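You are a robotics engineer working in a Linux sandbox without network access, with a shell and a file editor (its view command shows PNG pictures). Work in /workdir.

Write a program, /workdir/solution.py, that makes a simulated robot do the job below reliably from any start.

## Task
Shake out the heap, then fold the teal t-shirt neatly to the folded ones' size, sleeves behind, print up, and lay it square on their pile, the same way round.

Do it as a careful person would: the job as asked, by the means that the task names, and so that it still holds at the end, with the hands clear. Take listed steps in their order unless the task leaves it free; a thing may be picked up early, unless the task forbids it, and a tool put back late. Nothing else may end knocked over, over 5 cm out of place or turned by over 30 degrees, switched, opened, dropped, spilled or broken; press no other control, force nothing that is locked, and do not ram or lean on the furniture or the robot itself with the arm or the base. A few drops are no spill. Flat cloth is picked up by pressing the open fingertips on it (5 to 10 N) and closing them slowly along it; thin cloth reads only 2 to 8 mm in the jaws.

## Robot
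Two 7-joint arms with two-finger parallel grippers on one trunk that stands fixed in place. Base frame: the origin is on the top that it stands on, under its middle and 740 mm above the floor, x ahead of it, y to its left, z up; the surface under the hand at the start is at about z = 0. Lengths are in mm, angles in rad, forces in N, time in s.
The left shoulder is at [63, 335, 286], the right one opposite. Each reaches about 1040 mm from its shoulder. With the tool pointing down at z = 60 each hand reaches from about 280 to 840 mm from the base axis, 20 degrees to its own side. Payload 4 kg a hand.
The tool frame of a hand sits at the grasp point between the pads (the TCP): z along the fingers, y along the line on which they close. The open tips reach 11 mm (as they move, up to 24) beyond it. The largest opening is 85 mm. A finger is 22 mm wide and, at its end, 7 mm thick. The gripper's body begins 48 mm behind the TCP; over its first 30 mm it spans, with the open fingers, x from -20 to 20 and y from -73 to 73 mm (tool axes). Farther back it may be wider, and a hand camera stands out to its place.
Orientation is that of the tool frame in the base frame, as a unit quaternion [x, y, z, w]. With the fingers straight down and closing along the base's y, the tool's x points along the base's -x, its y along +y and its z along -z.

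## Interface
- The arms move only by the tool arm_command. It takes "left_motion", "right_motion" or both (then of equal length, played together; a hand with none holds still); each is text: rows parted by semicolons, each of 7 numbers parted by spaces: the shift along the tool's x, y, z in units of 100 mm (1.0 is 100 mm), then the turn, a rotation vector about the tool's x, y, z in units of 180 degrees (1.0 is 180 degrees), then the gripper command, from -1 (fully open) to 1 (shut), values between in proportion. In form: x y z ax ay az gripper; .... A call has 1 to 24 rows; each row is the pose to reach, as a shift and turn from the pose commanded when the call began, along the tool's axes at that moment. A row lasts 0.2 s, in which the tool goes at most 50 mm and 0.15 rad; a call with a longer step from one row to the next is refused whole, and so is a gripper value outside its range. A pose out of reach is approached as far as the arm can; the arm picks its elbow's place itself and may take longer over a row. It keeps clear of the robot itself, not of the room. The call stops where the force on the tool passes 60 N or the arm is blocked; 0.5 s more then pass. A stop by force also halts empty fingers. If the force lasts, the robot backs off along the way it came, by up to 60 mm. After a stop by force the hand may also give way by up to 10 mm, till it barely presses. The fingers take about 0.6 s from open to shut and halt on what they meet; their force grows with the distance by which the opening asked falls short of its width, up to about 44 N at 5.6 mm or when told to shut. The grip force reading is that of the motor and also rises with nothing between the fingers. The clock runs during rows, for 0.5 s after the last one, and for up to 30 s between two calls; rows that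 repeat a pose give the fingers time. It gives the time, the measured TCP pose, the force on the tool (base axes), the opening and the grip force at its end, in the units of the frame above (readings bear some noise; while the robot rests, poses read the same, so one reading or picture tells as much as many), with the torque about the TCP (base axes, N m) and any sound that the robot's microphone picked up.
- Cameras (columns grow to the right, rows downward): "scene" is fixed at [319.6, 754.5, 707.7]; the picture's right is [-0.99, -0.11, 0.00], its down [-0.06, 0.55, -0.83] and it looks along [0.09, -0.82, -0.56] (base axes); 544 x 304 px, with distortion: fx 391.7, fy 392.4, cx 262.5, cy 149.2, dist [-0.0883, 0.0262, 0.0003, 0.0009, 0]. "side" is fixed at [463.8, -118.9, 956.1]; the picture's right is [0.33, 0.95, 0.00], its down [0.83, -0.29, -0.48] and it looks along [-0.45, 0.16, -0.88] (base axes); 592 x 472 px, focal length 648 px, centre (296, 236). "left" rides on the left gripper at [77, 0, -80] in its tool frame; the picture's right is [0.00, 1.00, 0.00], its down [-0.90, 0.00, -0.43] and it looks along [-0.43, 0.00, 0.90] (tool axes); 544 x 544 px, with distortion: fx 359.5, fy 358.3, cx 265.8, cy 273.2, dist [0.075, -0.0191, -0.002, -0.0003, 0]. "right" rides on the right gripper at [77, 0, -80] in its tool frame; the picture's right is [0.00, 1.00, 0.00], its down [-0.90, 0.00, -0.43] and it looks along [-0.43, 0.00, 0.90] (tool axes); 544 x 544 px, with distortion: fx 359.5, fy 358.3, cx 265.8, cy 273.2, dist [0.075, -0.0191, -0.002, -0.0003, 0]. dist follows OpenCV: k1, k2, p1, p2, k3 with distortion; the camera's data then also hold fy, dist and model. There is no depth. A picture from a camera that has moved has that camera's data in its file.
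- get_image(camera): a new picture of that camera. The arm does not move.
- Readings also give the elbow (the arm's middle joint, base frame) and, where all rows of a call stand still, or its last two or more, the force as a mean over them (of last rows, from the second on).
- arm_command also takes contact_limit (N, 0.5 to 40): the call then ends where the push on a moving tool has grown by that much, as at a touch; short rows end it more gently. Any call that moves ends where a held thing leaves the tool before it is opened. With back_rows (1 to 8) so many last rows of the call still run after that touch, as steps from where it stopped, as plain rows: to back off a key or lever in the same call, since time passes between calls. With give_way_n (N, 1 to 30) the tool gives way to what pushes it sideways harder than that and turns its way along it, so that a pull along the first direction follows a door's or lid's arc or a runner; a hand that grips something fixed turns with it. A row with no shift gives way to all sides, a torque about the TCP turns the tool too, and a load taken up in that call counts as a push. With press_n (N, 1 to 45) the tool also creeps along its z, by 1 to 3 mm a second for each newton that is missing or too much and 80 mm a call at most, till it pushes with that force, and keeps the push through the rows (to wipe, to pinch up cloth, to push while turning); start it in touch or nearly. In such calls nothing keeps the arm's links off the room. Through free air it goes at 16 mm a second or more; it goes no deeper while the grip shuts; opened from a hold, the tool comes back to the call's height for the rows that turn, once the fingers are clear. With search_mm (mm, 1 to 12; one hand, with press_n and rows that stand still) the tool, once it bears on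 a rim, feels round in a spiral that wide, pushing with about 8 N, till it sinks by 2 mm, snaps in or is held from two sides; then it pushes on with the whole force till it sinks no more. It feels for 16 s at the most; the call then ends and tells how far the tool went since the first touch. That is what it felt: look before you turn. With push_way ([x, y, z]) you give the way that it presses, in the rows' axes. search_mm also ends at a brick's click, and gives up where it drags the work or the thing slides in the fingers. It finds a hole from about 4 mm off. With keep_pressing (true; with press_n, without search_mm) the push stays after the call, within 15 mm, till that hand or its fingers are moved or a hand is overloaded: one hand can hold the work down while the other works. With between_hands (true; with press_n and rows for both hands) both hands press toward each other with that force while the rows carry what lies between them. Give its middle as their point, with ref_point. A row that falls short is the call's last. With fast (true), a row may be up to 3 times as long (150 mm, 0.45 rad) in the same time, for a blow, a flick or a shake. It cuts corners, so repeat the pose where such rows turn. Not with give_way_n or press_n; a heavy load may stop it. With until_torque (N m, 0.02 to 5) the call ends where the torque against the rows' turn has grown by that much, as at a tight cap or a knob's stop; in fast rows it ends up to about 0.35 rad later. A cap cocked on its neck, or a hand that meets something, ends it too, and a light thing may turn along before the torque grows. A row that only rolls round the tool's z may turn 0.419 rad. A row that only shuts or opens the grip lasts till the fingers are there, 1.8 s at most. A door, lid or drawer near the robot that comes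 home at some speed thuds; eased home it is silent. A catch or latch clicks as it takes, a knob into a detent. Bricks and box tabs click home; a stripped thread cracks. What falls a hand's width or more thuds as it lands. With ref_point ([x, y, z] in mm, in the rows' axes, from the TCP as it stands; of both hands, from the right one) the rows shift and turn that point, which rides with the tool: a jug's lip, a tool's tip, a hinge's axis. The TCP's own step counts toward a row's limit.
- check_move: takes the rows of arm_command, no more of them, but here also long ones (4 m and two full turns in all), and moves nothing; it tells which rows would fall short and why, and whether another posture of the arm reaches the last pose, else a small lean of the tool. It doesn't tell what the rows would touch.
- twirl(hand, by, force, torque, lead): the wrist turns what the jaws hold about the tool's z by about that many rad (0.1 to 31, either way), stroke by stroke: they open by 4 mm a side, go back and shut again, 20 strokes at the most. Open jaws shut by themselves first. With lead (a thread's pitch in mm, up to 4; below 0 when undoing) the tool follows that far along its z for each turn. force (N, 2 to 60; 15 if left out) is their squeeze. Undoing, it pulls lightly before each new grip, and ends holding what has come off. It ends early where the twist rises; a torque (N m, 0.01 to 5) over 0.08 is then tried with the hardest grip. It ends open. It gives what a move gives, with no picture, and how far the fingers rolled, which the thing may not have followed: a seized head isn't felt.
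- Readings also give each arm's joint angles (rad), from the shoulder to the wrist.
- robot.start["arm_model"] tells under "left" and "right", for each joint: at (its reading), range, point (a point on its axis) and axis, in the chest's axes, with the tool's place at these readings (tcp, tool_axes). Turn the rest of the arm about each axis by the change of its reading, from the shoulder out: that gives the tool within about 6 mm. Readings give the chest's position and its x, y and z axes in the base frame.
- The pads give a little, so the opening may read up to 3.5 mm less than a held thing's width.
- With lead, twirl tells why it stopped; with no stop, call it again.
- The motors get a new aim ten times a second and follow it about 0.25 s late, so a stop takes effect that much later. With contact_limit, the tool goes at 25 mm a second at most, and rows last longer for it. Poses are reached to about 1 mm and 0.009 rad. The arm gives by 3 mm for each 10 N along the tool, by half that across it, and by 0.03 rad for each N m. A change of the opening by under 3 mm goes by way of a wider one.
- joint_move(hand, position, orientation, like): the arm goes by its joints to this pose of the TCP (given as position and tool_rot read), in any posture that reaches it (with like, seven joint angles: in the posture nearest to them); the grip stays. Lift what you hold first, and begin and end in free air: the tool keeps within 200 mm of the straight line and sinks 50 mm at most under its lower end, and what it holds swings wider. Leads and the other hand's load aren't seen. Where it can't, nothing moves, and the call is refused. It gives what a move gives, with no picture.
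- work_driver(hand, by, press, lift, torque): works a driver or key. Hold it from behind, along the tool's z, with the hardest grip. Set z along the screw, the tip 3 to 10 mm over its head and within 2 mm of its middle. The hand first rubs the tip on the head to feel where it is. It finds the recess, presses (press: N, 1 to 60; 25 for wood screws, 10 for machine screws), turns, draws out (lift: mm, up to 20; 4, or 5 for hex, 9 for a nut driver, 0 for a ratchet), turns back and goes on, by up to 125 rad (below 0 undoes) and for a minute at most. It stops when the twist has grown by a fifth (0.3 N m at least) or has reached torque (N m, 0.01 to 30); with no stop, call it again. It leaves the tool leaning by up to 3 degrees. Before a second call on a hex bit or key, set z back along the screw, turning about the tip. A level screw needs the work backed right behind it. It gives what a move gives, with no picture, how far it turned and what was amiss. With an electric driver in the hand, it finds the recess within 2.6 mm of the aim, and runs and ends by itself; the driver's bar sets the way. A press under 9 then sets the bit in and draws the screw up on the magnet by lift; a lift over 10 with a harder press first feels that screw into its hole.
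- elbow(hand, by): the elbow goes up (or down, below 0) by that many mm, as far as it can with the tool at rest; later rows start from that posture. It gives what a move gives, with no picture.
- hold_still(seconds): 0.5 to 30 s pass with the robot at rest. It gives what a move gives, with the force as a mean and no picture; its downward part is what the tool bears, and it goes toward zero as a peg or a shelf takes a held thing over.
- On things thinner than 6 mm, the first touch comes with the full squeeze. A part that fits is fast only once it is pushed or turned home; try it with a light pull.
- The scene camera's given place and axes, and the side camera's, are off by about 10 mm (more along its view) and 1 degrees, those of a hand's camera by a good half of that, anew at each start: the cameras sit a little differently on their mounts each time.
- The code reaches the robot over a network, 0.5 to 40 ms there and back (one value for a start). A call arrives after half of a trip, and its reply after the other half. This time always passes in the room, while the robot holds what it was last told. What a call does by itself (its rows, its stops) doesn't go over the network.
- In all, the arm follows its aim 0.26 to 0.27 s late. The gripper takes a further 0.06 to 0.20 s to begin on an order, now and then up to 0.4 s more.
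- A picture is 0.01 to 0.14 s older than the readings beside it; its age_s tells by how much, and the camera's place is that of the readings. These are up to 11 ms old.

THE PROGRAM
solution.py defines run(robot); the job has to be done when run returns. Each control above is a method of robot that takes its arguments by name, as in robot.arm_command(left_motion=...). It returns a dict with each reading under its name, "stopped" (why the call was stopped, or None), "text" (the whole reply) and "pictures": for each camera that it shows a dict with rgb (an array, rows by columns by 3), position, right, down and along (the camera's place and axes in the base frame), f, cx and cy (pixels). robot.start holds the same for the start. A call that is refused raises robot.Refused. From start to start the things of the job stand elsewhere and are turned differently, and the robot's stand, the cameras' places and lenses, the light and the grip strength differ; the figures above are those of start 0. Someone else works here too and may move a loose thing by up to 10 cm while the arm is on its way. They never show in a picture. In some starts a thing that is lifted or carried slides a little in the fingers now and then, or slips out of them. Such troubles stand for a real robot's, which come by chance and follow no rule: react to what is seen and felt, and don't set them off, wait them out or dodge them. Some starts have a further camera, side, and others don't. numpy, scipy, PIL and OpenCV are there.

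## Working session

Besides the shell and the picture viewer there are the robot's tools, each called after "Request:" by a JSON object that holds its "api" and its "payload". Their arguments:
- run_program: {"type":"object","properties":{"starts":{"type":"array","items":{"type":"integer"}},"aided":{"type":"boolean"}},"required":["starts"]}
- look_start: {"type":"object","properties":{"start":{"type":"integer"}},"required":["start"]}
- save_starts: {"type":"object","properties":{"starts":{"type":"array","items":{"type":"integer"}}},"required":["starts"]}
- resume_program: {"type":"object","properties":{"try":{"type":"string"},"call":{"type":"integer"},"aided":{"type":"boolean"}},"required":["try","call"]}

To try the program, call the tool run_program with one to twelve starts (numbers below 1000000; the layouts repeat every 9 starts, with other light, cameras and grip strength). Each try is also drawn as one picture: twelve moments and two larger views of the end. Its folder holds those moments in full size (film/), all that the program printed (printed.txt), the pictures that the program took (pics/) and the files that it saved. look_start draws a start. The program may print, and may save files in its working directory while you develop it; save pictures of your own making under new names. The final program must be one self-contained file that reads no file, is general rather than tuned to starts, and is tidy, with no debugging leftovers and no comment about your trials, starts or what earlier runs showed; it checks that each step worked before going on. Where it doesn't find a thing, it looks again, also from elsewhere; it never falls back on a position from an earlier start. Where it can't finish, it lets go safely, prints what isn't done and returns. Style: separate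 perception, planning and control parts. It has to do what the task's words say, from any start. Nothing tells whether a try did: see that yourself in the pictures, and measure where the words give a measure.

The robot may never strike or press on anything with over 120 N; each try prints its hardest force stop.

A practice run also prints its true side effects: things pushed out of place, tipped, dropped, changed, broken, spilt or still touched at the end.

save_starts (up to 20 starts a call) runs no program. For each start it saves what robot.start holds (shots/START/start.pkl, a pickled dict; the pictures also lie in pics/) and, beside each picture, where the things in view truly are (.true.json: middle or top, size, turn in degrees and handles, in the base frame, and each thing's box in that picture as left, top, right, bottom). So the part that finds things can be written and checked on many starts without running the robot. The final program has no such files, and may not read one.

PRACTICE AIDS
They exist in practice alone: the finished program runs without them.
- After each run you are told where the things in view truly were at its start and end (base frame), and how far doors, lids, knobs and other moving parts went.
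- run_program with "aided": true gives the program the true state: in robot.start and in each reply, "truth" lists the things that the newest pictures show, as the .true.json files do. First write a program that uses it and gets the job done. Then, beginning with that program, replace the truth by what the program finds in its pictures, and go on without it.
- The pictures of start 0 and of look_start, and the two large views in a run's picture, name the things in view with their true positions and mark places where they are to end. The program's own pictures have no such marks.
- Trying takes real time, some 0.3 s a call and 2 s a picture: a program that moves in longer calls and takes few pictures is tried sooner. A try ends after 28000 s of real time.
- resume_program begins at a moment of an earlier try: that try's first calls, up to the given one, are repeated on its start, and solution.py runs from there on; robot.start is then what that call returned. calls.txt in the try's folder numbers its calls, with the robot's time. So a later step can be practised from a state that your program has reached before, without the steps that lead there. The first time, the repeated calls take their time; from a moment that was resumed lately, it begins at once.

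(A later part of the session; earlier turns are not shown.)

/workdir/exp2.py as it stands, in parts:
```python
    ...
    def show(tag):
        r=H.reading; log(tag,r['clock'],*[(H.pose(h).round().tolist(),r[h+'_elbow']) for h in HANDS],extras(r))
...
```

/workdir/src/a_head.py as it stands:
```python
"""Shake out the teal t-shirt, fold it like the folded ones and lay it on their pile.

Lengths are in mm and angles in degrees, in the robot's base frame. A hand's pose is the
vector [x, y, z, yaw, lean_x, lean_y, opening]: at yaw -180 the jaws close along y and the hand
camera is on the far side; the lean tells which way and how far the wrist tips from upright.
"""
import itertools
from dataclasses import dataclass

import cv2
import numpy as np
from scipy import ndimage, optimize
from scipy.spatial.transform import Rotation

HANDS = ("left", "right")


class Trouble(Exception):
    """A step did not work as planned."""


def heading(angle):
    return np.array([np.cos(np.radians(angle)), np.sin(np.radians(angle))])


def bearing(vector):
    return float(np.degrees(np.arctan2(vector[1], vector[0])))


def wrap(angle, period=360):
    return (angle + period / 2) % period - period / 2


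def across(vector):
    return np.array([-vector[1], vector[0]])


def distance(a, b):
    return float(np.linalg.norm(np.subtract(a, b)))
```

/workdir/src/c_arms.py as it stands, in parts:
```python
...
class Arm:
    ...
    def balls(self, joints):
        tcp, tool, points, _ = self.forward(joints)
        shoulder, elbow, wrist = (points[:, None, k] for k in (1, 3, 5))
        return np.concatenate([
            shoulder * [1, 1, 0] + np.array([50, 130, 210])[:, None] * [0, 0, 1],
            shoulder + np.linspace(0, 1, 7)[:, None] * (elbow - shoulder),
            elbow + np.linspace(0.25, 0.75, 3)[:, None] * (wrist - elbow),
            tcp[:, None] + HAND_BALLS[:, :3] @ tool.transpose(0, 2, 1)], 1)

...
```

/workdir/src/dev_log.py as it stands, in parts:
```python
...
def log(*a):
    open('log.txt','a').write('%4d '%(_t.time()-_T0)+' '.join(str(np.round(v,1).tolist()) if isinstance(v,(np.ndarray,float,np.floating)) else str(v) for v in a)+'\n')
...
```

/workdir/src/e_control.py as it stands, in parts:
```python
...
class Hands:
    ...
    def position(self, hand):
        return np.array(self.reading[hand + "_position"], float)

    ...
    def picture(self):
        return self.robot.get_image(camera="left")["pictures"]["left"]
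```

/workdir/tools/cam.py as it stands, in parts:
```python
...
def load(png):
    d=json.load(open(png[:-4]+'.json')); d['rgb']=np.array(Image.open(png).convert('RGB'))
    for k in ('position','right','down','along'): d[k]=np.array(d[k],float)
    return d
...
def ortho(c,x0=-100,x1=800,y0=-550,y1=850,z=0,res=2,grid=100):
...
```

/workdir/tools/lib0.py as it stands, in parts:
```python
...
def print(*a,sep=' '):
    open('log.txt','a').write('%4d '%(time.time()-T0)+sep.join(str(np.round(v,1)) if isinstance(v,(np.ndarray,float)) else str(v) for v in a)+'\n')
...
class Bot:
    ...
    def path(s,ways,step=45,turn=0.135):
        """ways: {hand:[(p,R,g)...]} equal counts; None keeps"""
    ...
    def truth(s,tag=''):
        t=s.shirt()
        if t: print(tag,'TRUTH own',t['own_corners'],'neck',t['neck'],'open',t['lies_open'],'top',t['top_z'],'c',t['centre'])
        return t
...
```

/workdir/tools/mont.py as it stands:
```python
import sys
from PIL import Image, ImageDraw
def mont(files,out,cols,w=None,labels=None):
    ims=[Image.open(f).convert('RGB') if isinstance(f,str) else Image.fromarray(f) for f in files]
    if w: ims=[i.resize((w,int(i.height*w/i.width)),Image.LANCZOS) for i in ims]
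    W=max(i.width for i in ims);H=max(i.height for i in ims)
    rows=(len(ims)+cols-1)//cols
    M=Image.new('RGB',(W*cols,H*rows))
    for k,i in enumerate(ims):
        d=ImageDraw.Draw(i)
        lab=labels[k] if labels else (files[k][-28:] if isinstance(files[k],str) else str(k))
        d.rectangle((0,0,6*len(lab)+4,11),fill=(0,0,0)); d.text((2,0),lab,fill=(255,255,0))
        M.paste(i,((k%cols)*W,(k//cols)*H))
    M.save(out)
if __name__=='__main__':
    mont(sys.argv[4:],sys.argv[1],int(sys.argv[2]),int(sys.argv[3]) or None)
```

View /workdir/view/a.png

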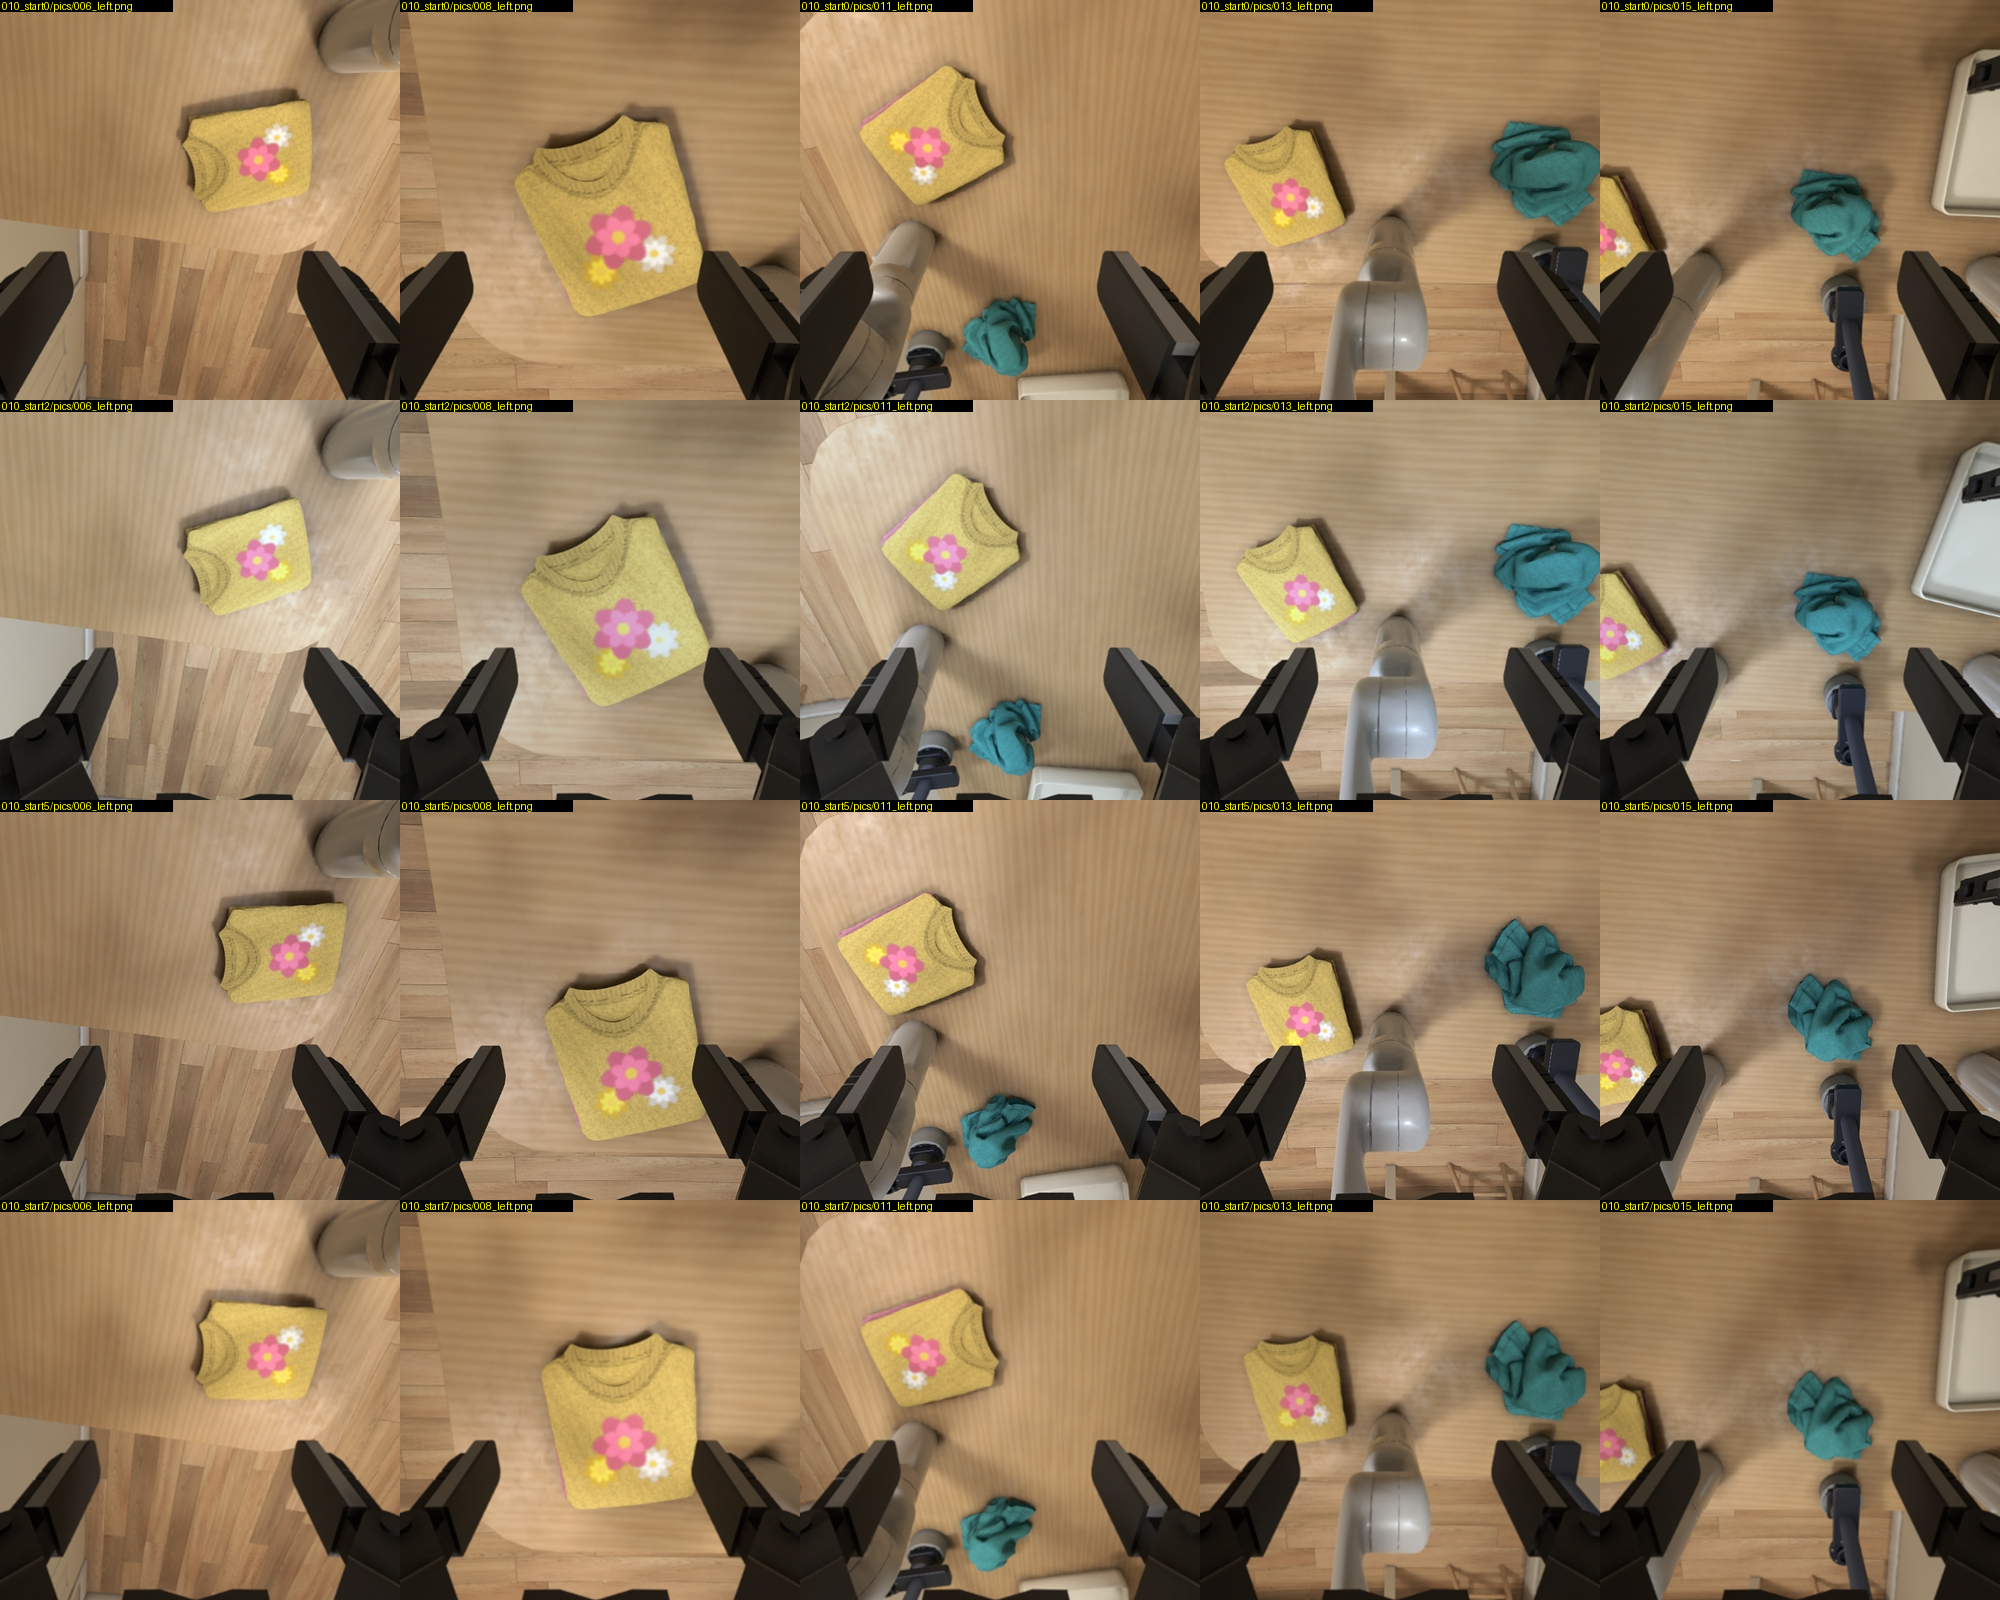

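```bash
cd /workdir && cat > src/b_see.py <<'E'
# ------------------------------------------------------------------ perception: pictures

CELL = 2.0
MAP_ORIGIN = np.array([-100.0, -440.0])
MAP_POINTS = MAP_ORIGIN + CELL * np.moveaxis(np.indices((420, 600)), 0, -1)
MOUNT_SPREAD = np.array([3, 3, 7, 0.006, 0.006, 0.006])


class View:
    """A picture of the hand camera; mount corrects the camera's place and turn on the hand."""

    def __init__(self, picture, mount=(0,) * 6):
        axes = np.array([picture["right"], picture["down"], picture["along"]], float).T
        self.position = picture["position"] + axes @ mount[:3]
        self.axes = axes @ Rotation.from_rotvec(mount[3:]).as_matrix()
        self.focal = np.array([picture["f"], picture.get("fy", picture["f"])])
        self.middle = np.array([picture["cx"], picture["cy"]])
        self.distortion = np.array(picture.get("dist", np.zeros(5)), float)
        self.rgb = picture["rgb"]

    def slopes(self, points, z):
        local = (np.insert(np.asarray(points, float), 2, z, axis=-1) - self.position) @ self.axes
        return np.clip(local[..., :2] / np.maximum(local[..., 2:], 1), -1.2, 1.2)

    def pixels(self, points, z):
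        x, y = np.moveaxis(self.slopes(points, z), -1, 0)
        k1, k2, p1, p2, k3 = self.distortion
        r2 = x * x + y * y
        radial = 1 + r2 * (k1 + r2 * (k2 + r2 * k3))
        bent = np.stack([x * radial + 2 * p1 * x * y + p2 * (r2 + 2 * x * x),
                         y * radial + 2 * p2 * x * y + p1 * (r2 + 2 * y * y)], -1)
        return bent * self.focal + self.middle

    def on_plane(self, pixel, z):
        slopes = cv2.undistortPoints((np.reshape(pixel, (1, 1, 2)) - self.middle) / self.focal,
                                     np.eye(3), self.distortion)
        ray = self.axes @ np.r_[slopes.ravel(), 1]
        return (self.position + ray * (z - self.position[2]) / ray[2])[:2]

    def sees(self, points, z):
        """Which points are in the picture and not where the open fingers show."""
        pixels, slopes = self.pixels(points, z), self.slopes(points, z)
        inside = ((pixels > 2) & (pixels < np.array(self.rgb.shape[1::-1]) - 3)).all(-1)
        return inside & ((slopes[..., 1] < 0.12) | (np.abs(slopes[..., 0]) < 0.3)) & (slopes[..., 1] < 0.65)

    def top_view(self, z):
        """The colours on the plane at height z as a map, and which of its cells were seen."""
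        pixels = self.pixels(MAP_POINTS, z).astype(np.float32)
        smooth = cv2.GaussianBlur(self.rgb.astype(np.float32), (0, 0), 0.6)
        return cv2.remap(smooth, pixels, None, cv2.INTER_LINEAR), self.sees(MAP_POINTS, z)


def is_teal(colours):
    red, green, blue = np.moveaxis(colours.astype(np.float32), -1, 0)
    return (green > 1.22 * red + 4) & (blue < 1.5 * green)


def is_pink(colours):
    red, green, blue = np.moveaxis(colours.astype(np.float32), -1, 0)
    return (red > 1.25 * green + 10) & (blue > 0.88 * green)


def largest_part(mask):
    labels, count = ndimage.label(mask)
    if not count:
        return mask
    return ndimage.binary_fill_holes(labels == 1 + np.bincount(labels.ravel())[1:].argmax())


def flower_pixel(view):
    """The middle of the print's round pink flower in the picture, or None."""
    pink = ndimage.binary_fill_holes(is_pink(cv2.GaussianBlur(view.rgb, (0, 0), 1)))
    pixels = np.argwhere(largest_part(ndimage.binary_opening(pink, iterations=5)))[:, ::-1]
    if len(pixels) < 400:
        return None
    small, large = np.linalg.eigvalsh(np.cov(pixels.T))
    return pixels.mean(0) if small > 0.5 * large else None


def calibrate(pictures):
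    """The camera's mount and the flower's place, from pictures of the pile taken all round."""
    sightings = [(picture, flower_pixel(View(picture))) for picture in pictures]
    sightings = [(picture, pixel) for picture, pixel in sightings if pixel is not None]
    if len(sightings) < 3:
        return None

    def errors(guess):
        mount, flower = guess[:6] * MOUNT_SPREAD, guess[6:]
        misses = [View(picture, mount).pixels(flower[:2], flower[2]) - pixel for picture, pixel in sightings]
        return np.r_[np.ravel(misses) / 0.5, guess[:6]]

    first = View(sightings[0][0]).on_plane(sightings[0][1], 0)
    found = optimize.least_squares(errors, np.r_[np.zeros(6), first, 0])
    return (found.x[:6] * MOUNT_SPREAD, found.x[6:]) if found.cost < 25 else None


@dataclass
class Box:
    """A rectangle on the table; length runs along its angle."""
    centre: np.ndarray
    angle: float
    length: float
    width: float

    def point(self, along, aside=0):
        return self.centre + along * heading(self.angle) + aside * heading(self.angle + 90)

    def local(self, points):
        return (points - self.centre) @ np.array([heading(self.angle), heading(self.angle + 90)]).T


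def fit_box(mask, rough_angle):
    """The box of a folded shirt, squared by its two long sides."""
    points = MAP_POINTS[mask]
    box = Box(points.mean(0), rough_angle, 0, 0)
    for _ in range(4):
        along, aside = box.local(points).T
        low, high = np.percentile(along, [0.3, 99.7])
        levels = np.linspace(low, high, 21)[3:-4]
        sides = np.array([np.percentile(aside[np.abs(along - level) < 4], [0.5, 99.5]) for level in levels])
        slope, _ = np.polyfit(levels, sides.mean(1), 1)
        box = Box(box.point((low + high) / 2, np.median(sides.mean(1))), box.angle + np.degrees(np.arctan(slope)),
                  high - low + CELL, np.median(np.diff(sides)) + CELL)
    return box


def find_pile(view, top):
    """The top folded shirt as a box whose angle points to the neck, or None."""
    pixel = flower_pixel(view)
    if pixel is None:
        return None
    flower = view.on_plane(pixel, top)
    colours, seen = view.top_view(top)
    red, green, blue = np.moveaxis(np.log(colours + 8), -1, 0)
    tint = cv2.GaussianBlur(np.dstack([red - green, blue - green]), (0, 0), 0.7)
    radius = np.linalg.norm(MAP_POINTS - flower, axis=-1)
    cloth = np.median(tint[seen & (radius > 45) & (radius < 80)], axis=0)
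    table = np.median(tint[seen & (radius > 180) & (radius < 260)], axis=0)
    like_cloth = np.linalg.norm(tint - cloth, axis=-1) < 0.55 * distance(cloth, table)
    mask = largest_part(ndimage.binary_opening(like_cloth & seen | (radius < 70), iterations=2))
    if (ndimage.binary_dilation(mask, iterations=2) & ~seen).any():
        return None
    _, _, angle = cv2.minAreaRect(MAP_POINTS[mask][:, :2].astype(np.float32))
    to_neck = bearing(MAP_POINTS[mask].mean(0) - flower)
    return fit_box(mask, to_neck + wrap(angle - to_neck, 90))


E
cat > /tmp/t1.py <<'E'
import pickle,sys; sys.path.insert(0,'/workdir/tools')
from mont import mont
exec(open('/workdir/src/a_head.py').read()+open('/workdir/src/b_see.py').read())
np.set_printoptions(suppress=True,linewidth=200)
ims=[]
for s in range(9):
    out,chk=pickle.load(open(f'/workdir/runs/010_start{s}/data.pkl','rb'))
    pics=[o[1] for o in out]; T=[t for t in out[1][2] if 'yellow' in t['name']][0]
    r=calibrate(pics[:4])
    if r is None: print(s,'fail',[flower_pixel(View(p)) for p in pics]); continue
    m,f=r; print(s,(m*[1,1,1,57,57,57]).round(1),f.round(1),'fl local',Box(np.array(T['centre'][:2]),T['yaw']+90,0,0).local(f[:2]).round(1))
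    for k in (0,1,2):
        b=find_pile(View(pics[k],m),f[2])
        if b: print('    ',k,Box(np.array(T['centre'][:2]),T['yaw']+90,0,0).local(b.centre).round(1),round(b.angle-T['yaw']-90,1),round(b.length),round(b.width))
    col,seen=View(pics[1],m).top_view(f[2]); c=((np.array(T['centre'][:2])-MAP_ORIGIN)/CELL).astype(int)
    ims.append(cv2.resize(col[c[0]-85:c[0]+85,c[1]-85:c[1]+85].astype(np.uint8)[::-1,::-1],None,fx=2,fy=2))
mont(ims,'/workdir/view/a.png',5)
E
python3 /tmp/t1.py
```

```text
0 [ 3.8  6.1  7.6 -0.2 -0.2  0.4] [153.7 530.6  40.9] fl local [-20.2   3.7]
     0 [-2.9  3.3] 0.5 217 179
     2 [-2.3 -1.6] 1.3 219 178
1 [ 2.2  4.1 -3.3 -0.3 -0.3 -0.3] [183.5 527.5  30.2] fl local [-19.6   0.9]
     0 [-2.4  1.8] 0.9 218 178
     2 [-1.8 -3.4] 2.1 219 176
2 [-5.7  2.2 -1.9  0.1 -0.3  0.1] [168.2 528.3  32.9] fl local [-18.5   0.7]
     0 [-1.3  0. ] 0.9 214 177
     2 [-1.8 -3.6] 2.2 218 176
3 [ 2.4  2.8  1.7 -0.3  0.3 -0. ] [109.3 527.   32.2] fl local [-19.7   0.8]
     0 [-1.6 -0.2] 1.1 216 179
     2 [-1.5 -4.4] 1.0 218 179
4 [2.3 1.6 1.4 0.1 0.4 0.3] [123.3 519.3  33.2] fl local [-19.7   2.5]
     0 [-1.5  2.4] 0.7 217 177
     2 [-2.  -1.9] 1.8 217 177
5 [-0.7  4.1 -0.9 -0.2  0.4  0.2] [ 98.4 512.8  33.2] fl local [-18.8   1.1]
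     0 [-0.1  0.3] 1.5 217 178
     2 [-0.9 -3.6] 1.3 218 178
6 [-0.4  1.4 11.5 -0.1  0.3  0.3] [136.3 526.8  37.1] fl local [-20.1   1. ]
     0 [-1.6  0.9] 0.8 218 178
     2 [-1.4 -3.7] 1.4 219 178
7 [ 0.1  4.8  1.2 -0.2 -0.1  0.1] [140.5 521.4  32.5] fl local [-18.4   1.7]
     0 [0.1 1.6] 1.1 219 177
     2 [-0.2 -3. ] 1.0 218 177
8 [ 6.   3.7 -4.5 -0.1  0.2  0.1] [131.4 538.2  32.4] fl local [-19.8   0.6]
     0 [-1.7  0.5] 0.7 217 177
     2 [-2.2 -4.5] 1.5 216 178
```

View /workdir/view/a.png

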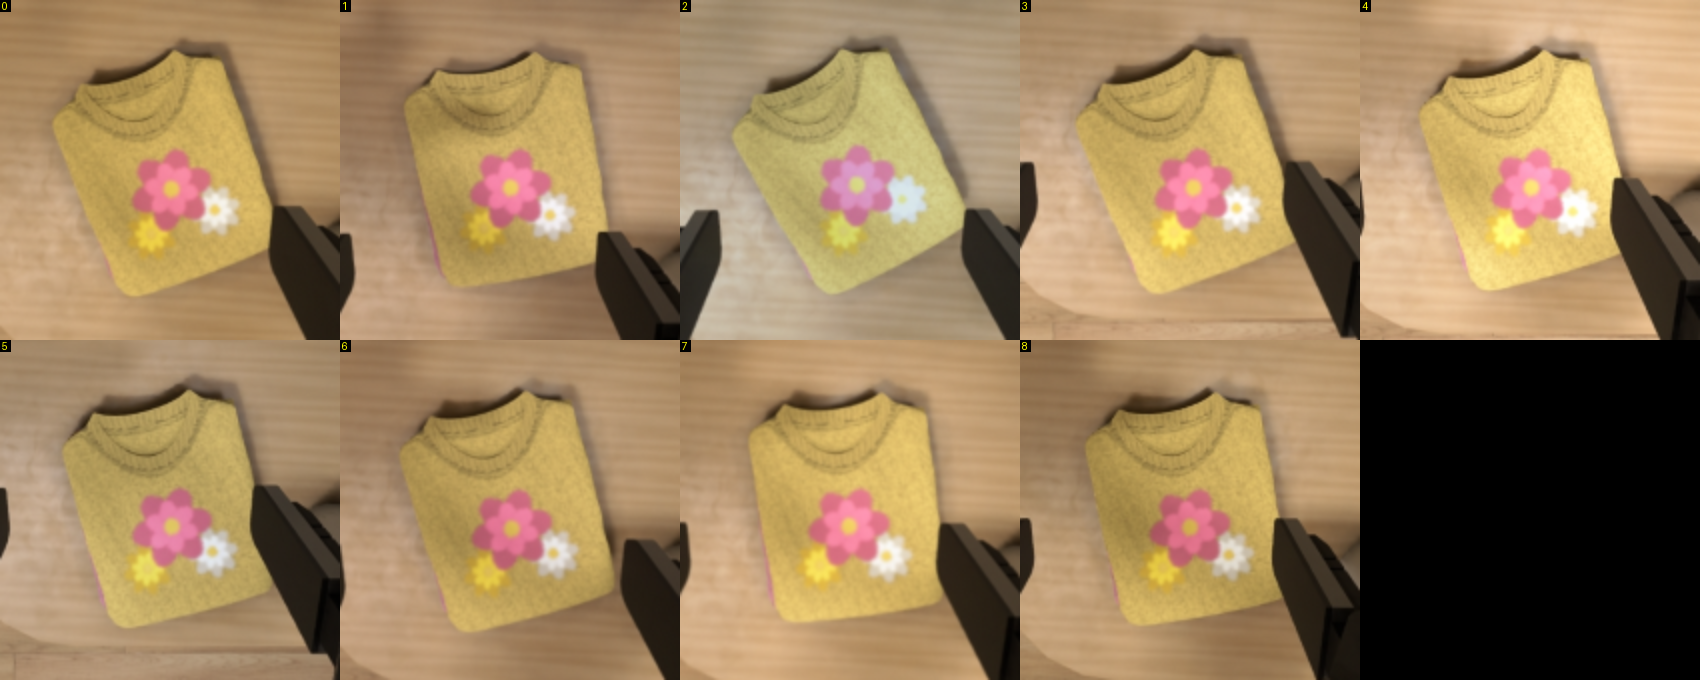

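```bash
cd /workdir && cat > src/b_shirt.py <<'E'
# ------------------------------------------------------------------ perception: the shirt

# The shirt's cut as (along, aside) from the middle of its hem; the other half mirrors it.
CUT = {"hem": (0, 161), "armpit": (263, 161), "cuff": (250, 205), "sleeve": (345, 245),
       "shoulder": (397, 133), "collar": (437, 52), "nape": (422, 0)}
CUT_MIDDLE = np.array([220.0, 0.0])
CUT_FLOWER = np.array([308.0, 0.0])
CUT_ORIGIN = np.array([-500.0, -700.0])


def depth_map(mask, cell):
    """Distance from the mask's outline, positive inside."""
    inside, outside = (cv2.distanceTransform(part.astype(np.uint8), cv2.DIST_L2, 5) for part in (mask, ~mask))
    return cell * np.where(mask, inside - 0.5, 0.5 - outside)


def look_up(grid, origin, cell, points):
    return ndimage.map_coordinates(grid, np.moveaxis((points - origin) / cell, -1, 0), order=1, mode="nearest")


def draw_cut():
    half = np.array(list(CUT.values()), float)
    outline = (np.r_[half, half[::-1] * [1, -1]] - CUT_ORIGIN) / CELL
    return cv2.fillPoly(np.zeros((700, 700), np.uint8), [np.int32(outline[:, ::-1].round())], 1) > 0


CUT_MASK = draw_cut()
CUT_AREA = CUT_MASK.sum() * CELL ** 2
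CUT_DEPTH = depth_map(CUT_MASK, CELL)


def cut_depth(points):
    return look_up(CUT_DEPTH, CUT_ORIGIN, CELL, points)


@dataclass
class Corner:
    point: np.ndarray
    inward: np.ndarray
    angle: float


class Outline:
    """The shirt's silhouette on the table map, its corners, and what shows of its pink flower."""

    def __init__(self, mask, pink):
        self.mask = mask
        self.points = MAP_POINTS[mask]
        self.centre = self.points.mean(0)
        self.cover = len(self.points) * CELL ** 2 / CUT_AREA
        self.depths = depth_map(mask, CELL)
        self.flower_area = (pink & mask).sum() * CELL ** 2
        self.flower = MAP_POINTS[pink & mask].mean(0) if self.flower_area > 300 else None
        contours, _ = cv2.findContours(mask.astype(np.uint8), cv2.RETR_EXTERNAL, cv2.CHAIN_APPROX_NONE)
        ring = MAP_ORIGIN + CELL * max(contours, key=len)[:, 0, ::-1]
        ring = np.r_[ring, ring[:1]]
        run = np.r_[0, np.cumsum(np.linalg.norm(np.diff(ring, axis=0), axis=1))]
        self.edge = np.stack([np.interp(np.arange(0, run[-1], CELL), run, axis) for axis in ring.T], 1)
        self.span = 2 * cv2.minEnclosingCircle(self.edge.astype(np.float32))[1]
        self.corners = self.find_corners()

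    def depth(self, points):
        return look_up(self.depths, MAP_ORIGIN, CELL, np.atleast_2d(points))

    def find_corners(self, reach=15):
        legs = [np.roll(self.edge, step, 0) - self.edge for step in (reach, -reach)]
        back, ahead = (leg / np.maximum(np.linalg.norm(leg, axis=1, keepdims=True), 1e-6) for leg in legs)
        angles = np.degrees(np.arccos(np.clip((back * ahead).sum(1), -1, 1)))
        inward = (back + ahead) / np.maximum(np.linalg.norm(back + ahead, axis=1, keepdims=True), 1e-6)
        angles[self.depth(self.edge + 10 * inward) < 1] = 180
        angles = ndimage.gaussian_filter1d(angles, 1, mode="wrap")
        tips = (angles == ndimage.minimum_filter1d(angles, 2 * reach + 1, mode="wrap")) & (angles < 150)
        return [Corner(self.edge[k], inward[k], angles[k]) for k in np.flatnonzero(tips)]


def find_shirt(views, z):
    """The shirt's outline from one or more views, and the points where it may go on unseen."""
    teal = pink = seen = np.zeros(MAP_POINTS.shape[:2], bool)
    for view in views:
        colours, visible = view.top_view(z)
        teal = teal | is_teal(colours) & visible & ~seen
        pink = pink | is_pink(colours) & visible & ~seen
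        seen = seen | visible
    teal = largest_part(ndimage.binary_opening(teal))
    if teal.sum() * CELL ** 2 < 0.03 * CUT_AREA:
        return None, []
    pink = ndimage.binary_opening(pink, iterations=2) & ndimage.binary_closing(
        teal, np.ones((9, 9)), iterations=4)
    mask = largest_part(teal | ndimage.binary_dilation(pink, iterations=2))
    return Outline(mask, pink), MAP_POINTS[ndimage.binary_dilation(mask) & ~seen]


@dataclass
class Layout:
    """The cut laid over a silhouette, folded once along a line given by its normal and offset."""
    frame: Box
    normal: float
    offset: float
    match: float = 0.0

    def beyond(self, cut_points):
        return (cut_points - CUT_MIDDLE) @ heading(self.normal) - self.offset

    def mirrored(self, cut_points):
        return cut_points - 2 * self.beyond(cut_points)[..., None] * heading(self.normal)

    def depth(self, points):
        local = self.frame.local(points)
        return np.minimum(-self.beyond(local), np.maximum(cut_depth(local), cut_depth(self.mirrored(local))))

    def place(self, cut_point):
        cut_point = np.array(cut_point, float)
        return self.frame.point(*(self.mirrored(cut_point) if self.beyond(cut_point) > 0 else cut_point))

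    def overlap(self, cut_point):
        """How deep this point of the cut lies in the other layer; below 0 where it lies alone."""
        return float(cut_depth(self.mirrored(np.array([cut_point], float)))[0])


class LayoutFinder:
    """Matches silhouettes against the cut, flat or folded once."""
    RADII = np.arange(6, 340, 12)[:, None]
    POLAR = RADII[..., None] * heading(np.arange(0, 360, 5)).T
    NO_FOLD = 600

    def __init__(self):
        grid = np.moveaxis(np.mgrid[-200:640:12, -420:420:12], 0, -1).astype(float)
        folds = [(0, self.NO_FOLD), *itertools.product(range(0, 360, 15), range(0, 220, 25))]
        self.layouts = [Layout(Box(np.zeros(2), 0, 0, 0), *fold) for fold in folds]
        self.centres = [grid[layout.depth(grid) > 0].mean(0) for layout in self.layouts]
        shapes = np.array([layout.depth(centre + self.POLAR) > 0
                           for layout, centre in zip(self.layouts, self.centres)]) * self.RADII
        self.sizes = shapes.sum((1, 2))
        self.spectra = np.fft.rfft(shapes).conj()

    def find(self, outline):
        shape = outline.depth(outline.centre + self.POLAR) > 0
        shared = np.fft.irfft((self.spectra * np.fft.rfft(shape)).sum(1))
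        matches = shared / (self.sizes[:, None] + (shape * self.RADII).sum() - shared)
        near = MAP_POINTS[::5, ::5][outline.depths[::5, ::5] > -70]
        found = []
        for k in {0, *np.argsort(-matches.max(1))[:8]}:
            angle = 5 * matches[k].argmax()
            origin = Box(outline.centre, angle, 0, 0).point(*-self.centres[k])
            guess = [*origin, angle, self.layouts[k].normal, self.layouts[k].offset]
            found.append(self.refine(guess, near, outline))
        return max(found, key=lambda layout: layout.match + 0.015 * (layout.offset == self.NO_FOLD))

    @staticmethod
    def refine(guess, points, outline):
        seen = np.tanh(outline.depth(points) / 15)

        def build(values):
            return Layout(Box(values[:2], values[2], 0, 0), values[3], values[4])

        def errors(values):
            layout = build(values)
            misses = np.tanh(layout.depth(points) / 15) - seen
            if outline.flower is None:
                return misses
            return np.r_[misses, max(distance(layout.place(CUT_FLOWER), outline.flower) - 35, 0) / 8]

        result = optimize.least_squares(errors, guess, x_scale=[4, 4, 1, 1, 4], ftol=2e-3, max_nfev=15)
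        layout = build(result.x)
        inside = layout.depth(points) > 0
        layout.match = (inside & (seen > 0)).sum() / (inside | (seen > 0)).sum()
        if outline.flower is not None:
            layout.match -= result.fun[-1] / 50
        return layout


E
cat > src/dev_draw.py <<'E'
def draw_state(views,outline,layout=None,truth=None,marks=(),text='',z=3):
    img=np.zeros(MAP_POINTS.shape[:2]+(3,),np.uint8); seen=np.zeros(img.shape[:2],bool)
    for v in views:
        c,s=v.top_view(z); img[s&~seen]=c[s&~seen]; seen|=s
    px=lambda p: tuple(int(round(t)) for t in ((np.array(p[:2])-MAP_ORIGIN)/CELL)[::-1])
    if layout is not None:
        d=layout.depth(MAP_POINTS); img[np.abs(d)<1.2]=(255,255,255)
        for s in (1,-1):
            cv2.circle(img,px(layout.place(np.array(CUT['hem'])*[1,s])),6,(255,255,255),1)
    if outline is not None:
        for c in outline.corners:
            if c.angle<125: cv2.circle(img,px(c.point),2,(0,255,0),-1)
    if truth:
        for p,col in zip(truth['own_corners']+[truth['neck']],[(255,0,0)]*2+[(0,0,255)]*2+[(255,255,0)]): cv2.drawMarker(img,px(p),col,cv2.MARKER_TILTED_CROSS,8,2)
    for p,col in marks: cv2.circle(img,px(p),9,col,2)
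    img=np.ascontiguousarray(img[50:420,100:540][::-1,::-1])
    for i,t in enumerate(text.split('\n')):
        cv2.putText(img,t,(3,355-16*i),0,.5,(0,0,0),3); cv2.putText(img,t,(3,355-16*i),0,.5,(255,255,255),1)
    return img
E
cat > /tmp/t2.py <<'E'
import pickle,sys,time; sys.path.insert(0,'/workdir/tools')
from mont import mont
from cam import load
exec(''.join(open(f'/workdir/src/{n}.py').read() for n in ('a_head','b_see','b_shirt','dev_draw')))
t=time.time(); F=LayoutFinder(); print(time.time()-t,CUT_AREA)
ims=[]
for f in ['005_start0/pics/035_right','005_start3/pics/036_right','006_start3/pics/055_right','005_start3/pics/013_right','007_start3/pics/076_right','007_start3/pics/091_right','010_start2/pics/015_left','010_start5/pics/015_left']:
    v=View(load(f'/workdir/runs/{f}.png')); t=time.time(); o,un=find_shirt([v],3); t1=time.time(); L=F.find(o); print(f,len(un),round(o.cover,2),round(L.match,3),round(t1-t,2),round(time.time()-t1,2))
    ims.append(draw_state([v],o,L,text='%.2f %.2f'%(o.cover,L.match)))
mont(ims,'/workdir/view/a.png',4)
E
python3 /tmp/t2.py
```

```text
0.1521129608154297 149296.0
005_start0/pics/035_right 0 0.42 0.738 0.09 0.11
005_start3/pics/036_right 0 0.7 0.945 0.08 0.18
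006_start3/pics/055_right 0 0.94 0.962 0.08 0.12
005_start3/pics/013_right 0 0.3 0.553 0.08 0.11
007_start3/pics/076_right 186 0.1 0.46 0.08 0.08
007_start3/pics/091_right 0 0.5 0.872 0.08 0.15
010_start2/pics/015_left 16 0.2 0.574 0.08 0.08
010_start5/pics/015_left 0 0.19 0.561 0.08 0.09
```

View /workdir/view/a.png

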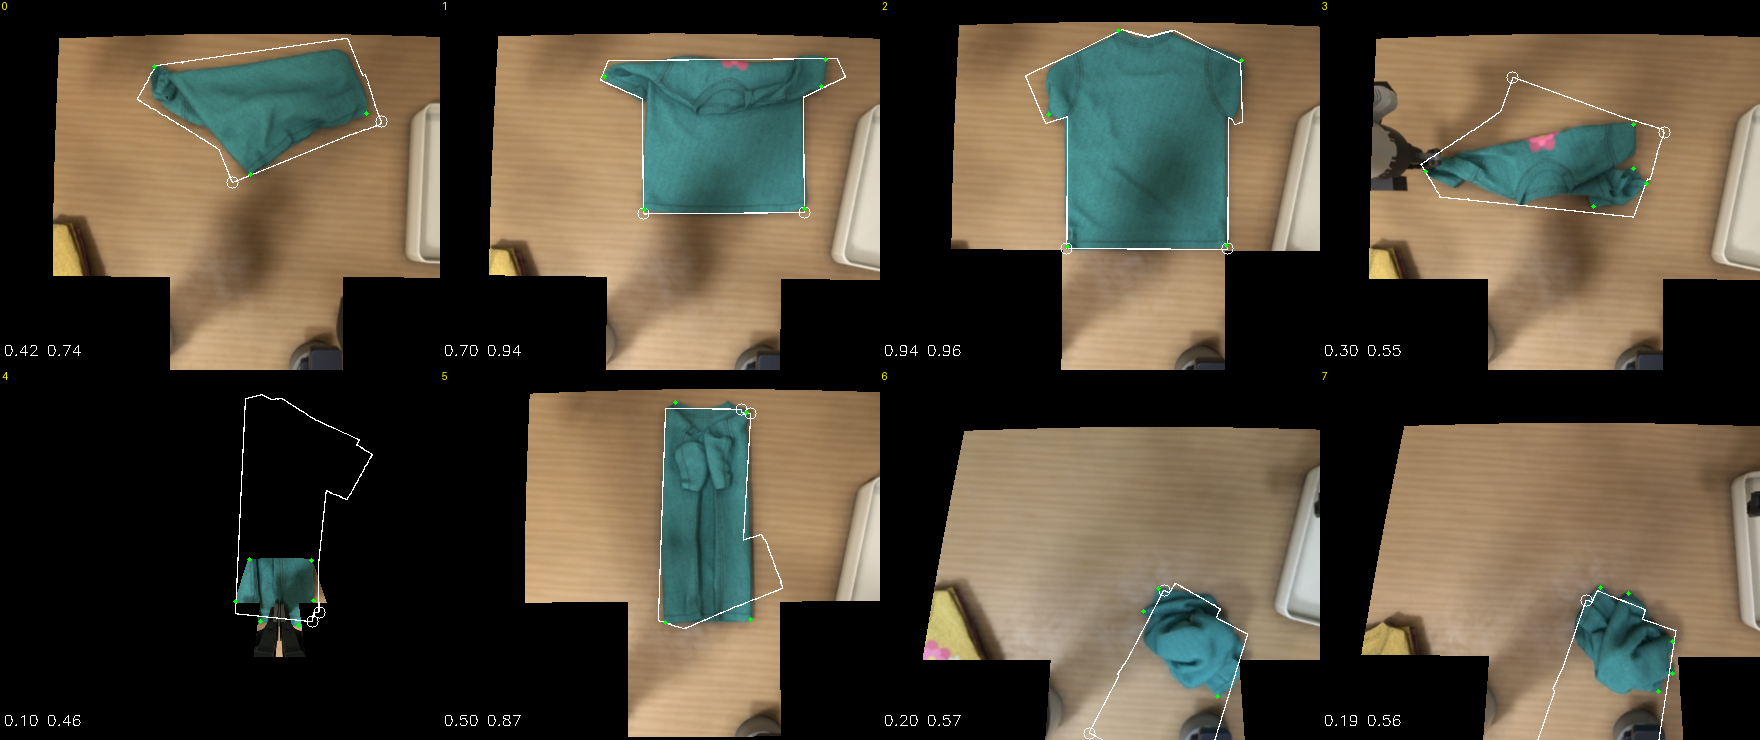

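```bash
cd /workdir && cut -c1-330 runs/008_start3/log.txt | head -14; cut -c1-300 runs/009_start3/log.txt | tail -12; python3 - <<'E'
import sys; sys.path.insert(0,'tools')
from cam import *; from mont import mont
ims=[ortho(load('runs/007_start3/pics/091_right.png'),200,740,-60,280,5,1,50),ortho(load('runs/008_start3/pics/092_right.png'),200,740,-60,280,10,1,50),load('runs/008_start3/pics/081_right.png')['rgb'],load('runs/008_start3/pics/086_right.png')['rgb'],ortho(load('runs/009_start3/pics/108_left.png'),-60,400,370,720,45,1,50),ortho(load('runs/009_start3/pics/116_left.png'),-60,400,370,720,45,1,50)]
mont(ims,'view/a.png',3)
E
```

```text
 101  t 135.3 ('left', [254.3, 174.5, 34.4], 'w', 30.1, 'F', [0.2, 0.4, -0.3], 'q', [1.084, 0.559, 0.356, 2.384, -0.175, 0.361, -2.168], 'el', [175.1, 134.9, 642.5]) ('right', [255.5, 37.8, 34.2], 'w', 29.6, 'F', [-0.7, -0.3, -0.3], 'q', [1.049, 0.616, 0.068, 2.145, -0.63, 0.25, -1.97], 'el', [185.1, -120.2, 630.0])
 155 
 155 pinch t 143.6 left [255.0, 175.4, 29.7] w 6.4 gf 5.4 F [0.9, 0.6, 6.1] el [173.9, 128.9, 639.6] stop None
 155 pinch t 143.6 right [257.1, 40.8, 28.9] w 7.2 gf 7.6 F [1.1, 1.1, 6.3] el [191.6, -120.3, 625.7] stop None
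 186 over t 148.8 ('left', [654.0, 176.5, 44.2], 'w', 3.9, 'F', [-0.2, -0.8, 0.8], 'q', [0.527, 1.045, 0.445, 1.086, -0.236, 1.126, -1.742], 'el', [380.0, 151.2, 494.9]) ('right', [652.5, 39.2, 45.0], 'w', 4.0, 'F', [-0.1, -0.6, 0.5], 'q', [0.583, 1.114, 0.297, 0.883, -0.508, 1.112, -1.82], 'el', [378.3, -125.9, 468.9])
 200 half TRUTH own [[700.0, 81.0, 2.0], [700.0, 119.0, 3.0], [567.0, 152.0, 14.0], [590.0, 70.0, 11.0]] neck [654.0, 116.0, 3.0] open 0.3 top 41.0 c [567.0, 107.0, 14.0]
 200 [[482.0, 25.0, 31.0], [687.0, 28.0, 13.0], [701.0, 183.0, 11.0], [476.0, 192.0, 4.0]]
 264 
 264 pinch t 167.6 left [488.0, 109.6, 30.2] w 7.0 gf 7.5 F [0.1, -2.9, 7.2] el [390.3, 253.1, 529.5] stop None
 284 STOP stopped in row 9 (right hand): the arm was blocked (upper arm on something outside); the commanded pose is now the measured one
 284 up t 169.9 left [575.8, 117.1, 278.5] w 4.0 gf 45.3 F [0.3, -0.2, 0.8] el [355.5, 260.5, 578.5] stop stopped in row 9 (right hand): the arm was blocked (upper arm on something outside); the commanded pose is now the measured one
 284 up TRUTH own [[626.0, 147.0, 24.0], [574.0, 147.0, 51.0], [565.0, 168.0, 144.0], [592.0, 57.0, 35.0]] neck [564.0, 123.0, 69.0] open 0.1 top 277.0 c [577.0, 125.0, 154.0]
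 325 over TRUTH own [[241.0, 559.0, 72.0], [268.0, 550.0, 99.0], [293.0, 534.0, 194.0], [246.0, 636.0, 80.0]] neck [277.0, 570.0, 120.0] open 0.1 top 327.0 c [271.0, 575.0, 204.0]
 352 laid t 180.9 ('left', [29.4, 498.8, 82.9], 'w', 3.8, 'F', [0.8, 0.6, 0.5], 'q', [-1.545, 0.37, 0.335, 2.457, -0.23, 0.611, 0.164], 'el', [62.2, 485.3, 678.6]) ('right', [296.6, -170.1, 217.0], 'w', 85.6, 'F', [0.0, 0.5, -0.1], 'q', [0.974, -0.154, 0.072, 2.429, 0.532, 0.604, -1.161], 'el', [30.1, -385.0, 703.1])
 171 up TRUTH own [[602.0, 104.0, 66.0], [600.0, 169.0, 70.0], [587.0, 197.0, 190.0], [591.0, 111.0, 145.0]] neck [564.0, 169.0, 91.0] open 0.1 top 293.0 c [591.0, 149.0, 192.0]
 203 over t 171.2 ('left', [313.2, 669.4, 293.5], 'w', 6.6, 'F', [0.3, -0.3, -0.6], 'q', [-0.881, 0.349, 0.188, 1.485, -0.171, 1.407, -0.822], 'el', [149.0, 446.0, 683.7]) ('right', [357.1, 544.3, 291.3], 'w', 4.6, 'F', [-0.8, -0.1, 0.0], 'q', [1.164, 1.068, -0.227, 0.545, 0.154, 0.634, 0.658], 'el'
 204 over TRUTH own [[378.0, 577.0, 75.0], [333.0, 635.0, 68.0], [319.0, 656.0, 187.0], [358.0, 585.0, 148.0]] neck [309.0, 613.0, 92.0] open 0.1 top 297.0 c [344.0, 614.0, 194.0]
 234 laid t 175.5 ('left', [93.4, 591.9, 81.2], 'w', 6.6, 'F', [1.9, -0.5, 1.0], 'q', [-1.353, 0.41, 0.208, 2.295, -0.243, 0.588, -0.159], 'el', [91.9, 495.5, 671.2]) ('right', [137.1, 468.3, 80.0], 'w', 4.6, 'F', [0.1, -0.6, 1.2], 'q', [1.309, 1.126, -0.257, 0.848, 0.037, 0.731, 0.532], 'el', [162.
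 234 laid TRUTH own [[294.0, 563.0, 2.0], [266.0, 619.0, 2.0], [178.0, 610.0, 51.0], [243.0, 542.0, 52.0]] neck [245.0, 600.0, 8.0] open 0.2 top 80.0 c [184.0, 559.0, 49.0]
 252 half on TRUTH own [[294.0, 563.0, 2.0], [267.0, 618.0, 2.0], [179.0, 610.0, 52.0], [244.0, 542.0, 52.0]] neck [244.0, 600.0, 7.0] open 0.2 top 79.0 c [185.0, 559.0, 49.0]
 252 [[71.0, 603.0, 55.0], [135.0, 449.0, 55.0], [314.0, 521.0, 12.0], [264.0, 671.0, 18.0]]
 351 
 351 pinch t 199.6 left [111.8, 524.4, 70.2] w 6.8 gf 5.9 F [2.7, 0.7, 6.4] el [99.6, 502.9, 668.1] stop None
 363 dragged TRUTH own [[231.0, 538.0, 43.0], [204.0, 603.0, 43.0], [94.0, 581.0, 50.0], [157.0, 516.0, 52.0]] neck [182.0, 579.0, 43.0] open 0.2 top 77.0 c [100.0, 530.0, 53.0]
 374 end TRUTH own [[231.0, 538.0, 43.0], [204.0, 603.0, 43.0], [94.0, 582.0, 50.0], [158.0, 516.0, 52.0]] neck [183.0, 579.0, 43.0] open 0.3 top 77.0 c [101.0, 530.0, 53.0]
 374 [[-16.0, 569.0, 52.0], [50.0, 420.0, 51.0], [241.0, 492.0, 45.0], [183.0, 650.0, 55.0]]
```

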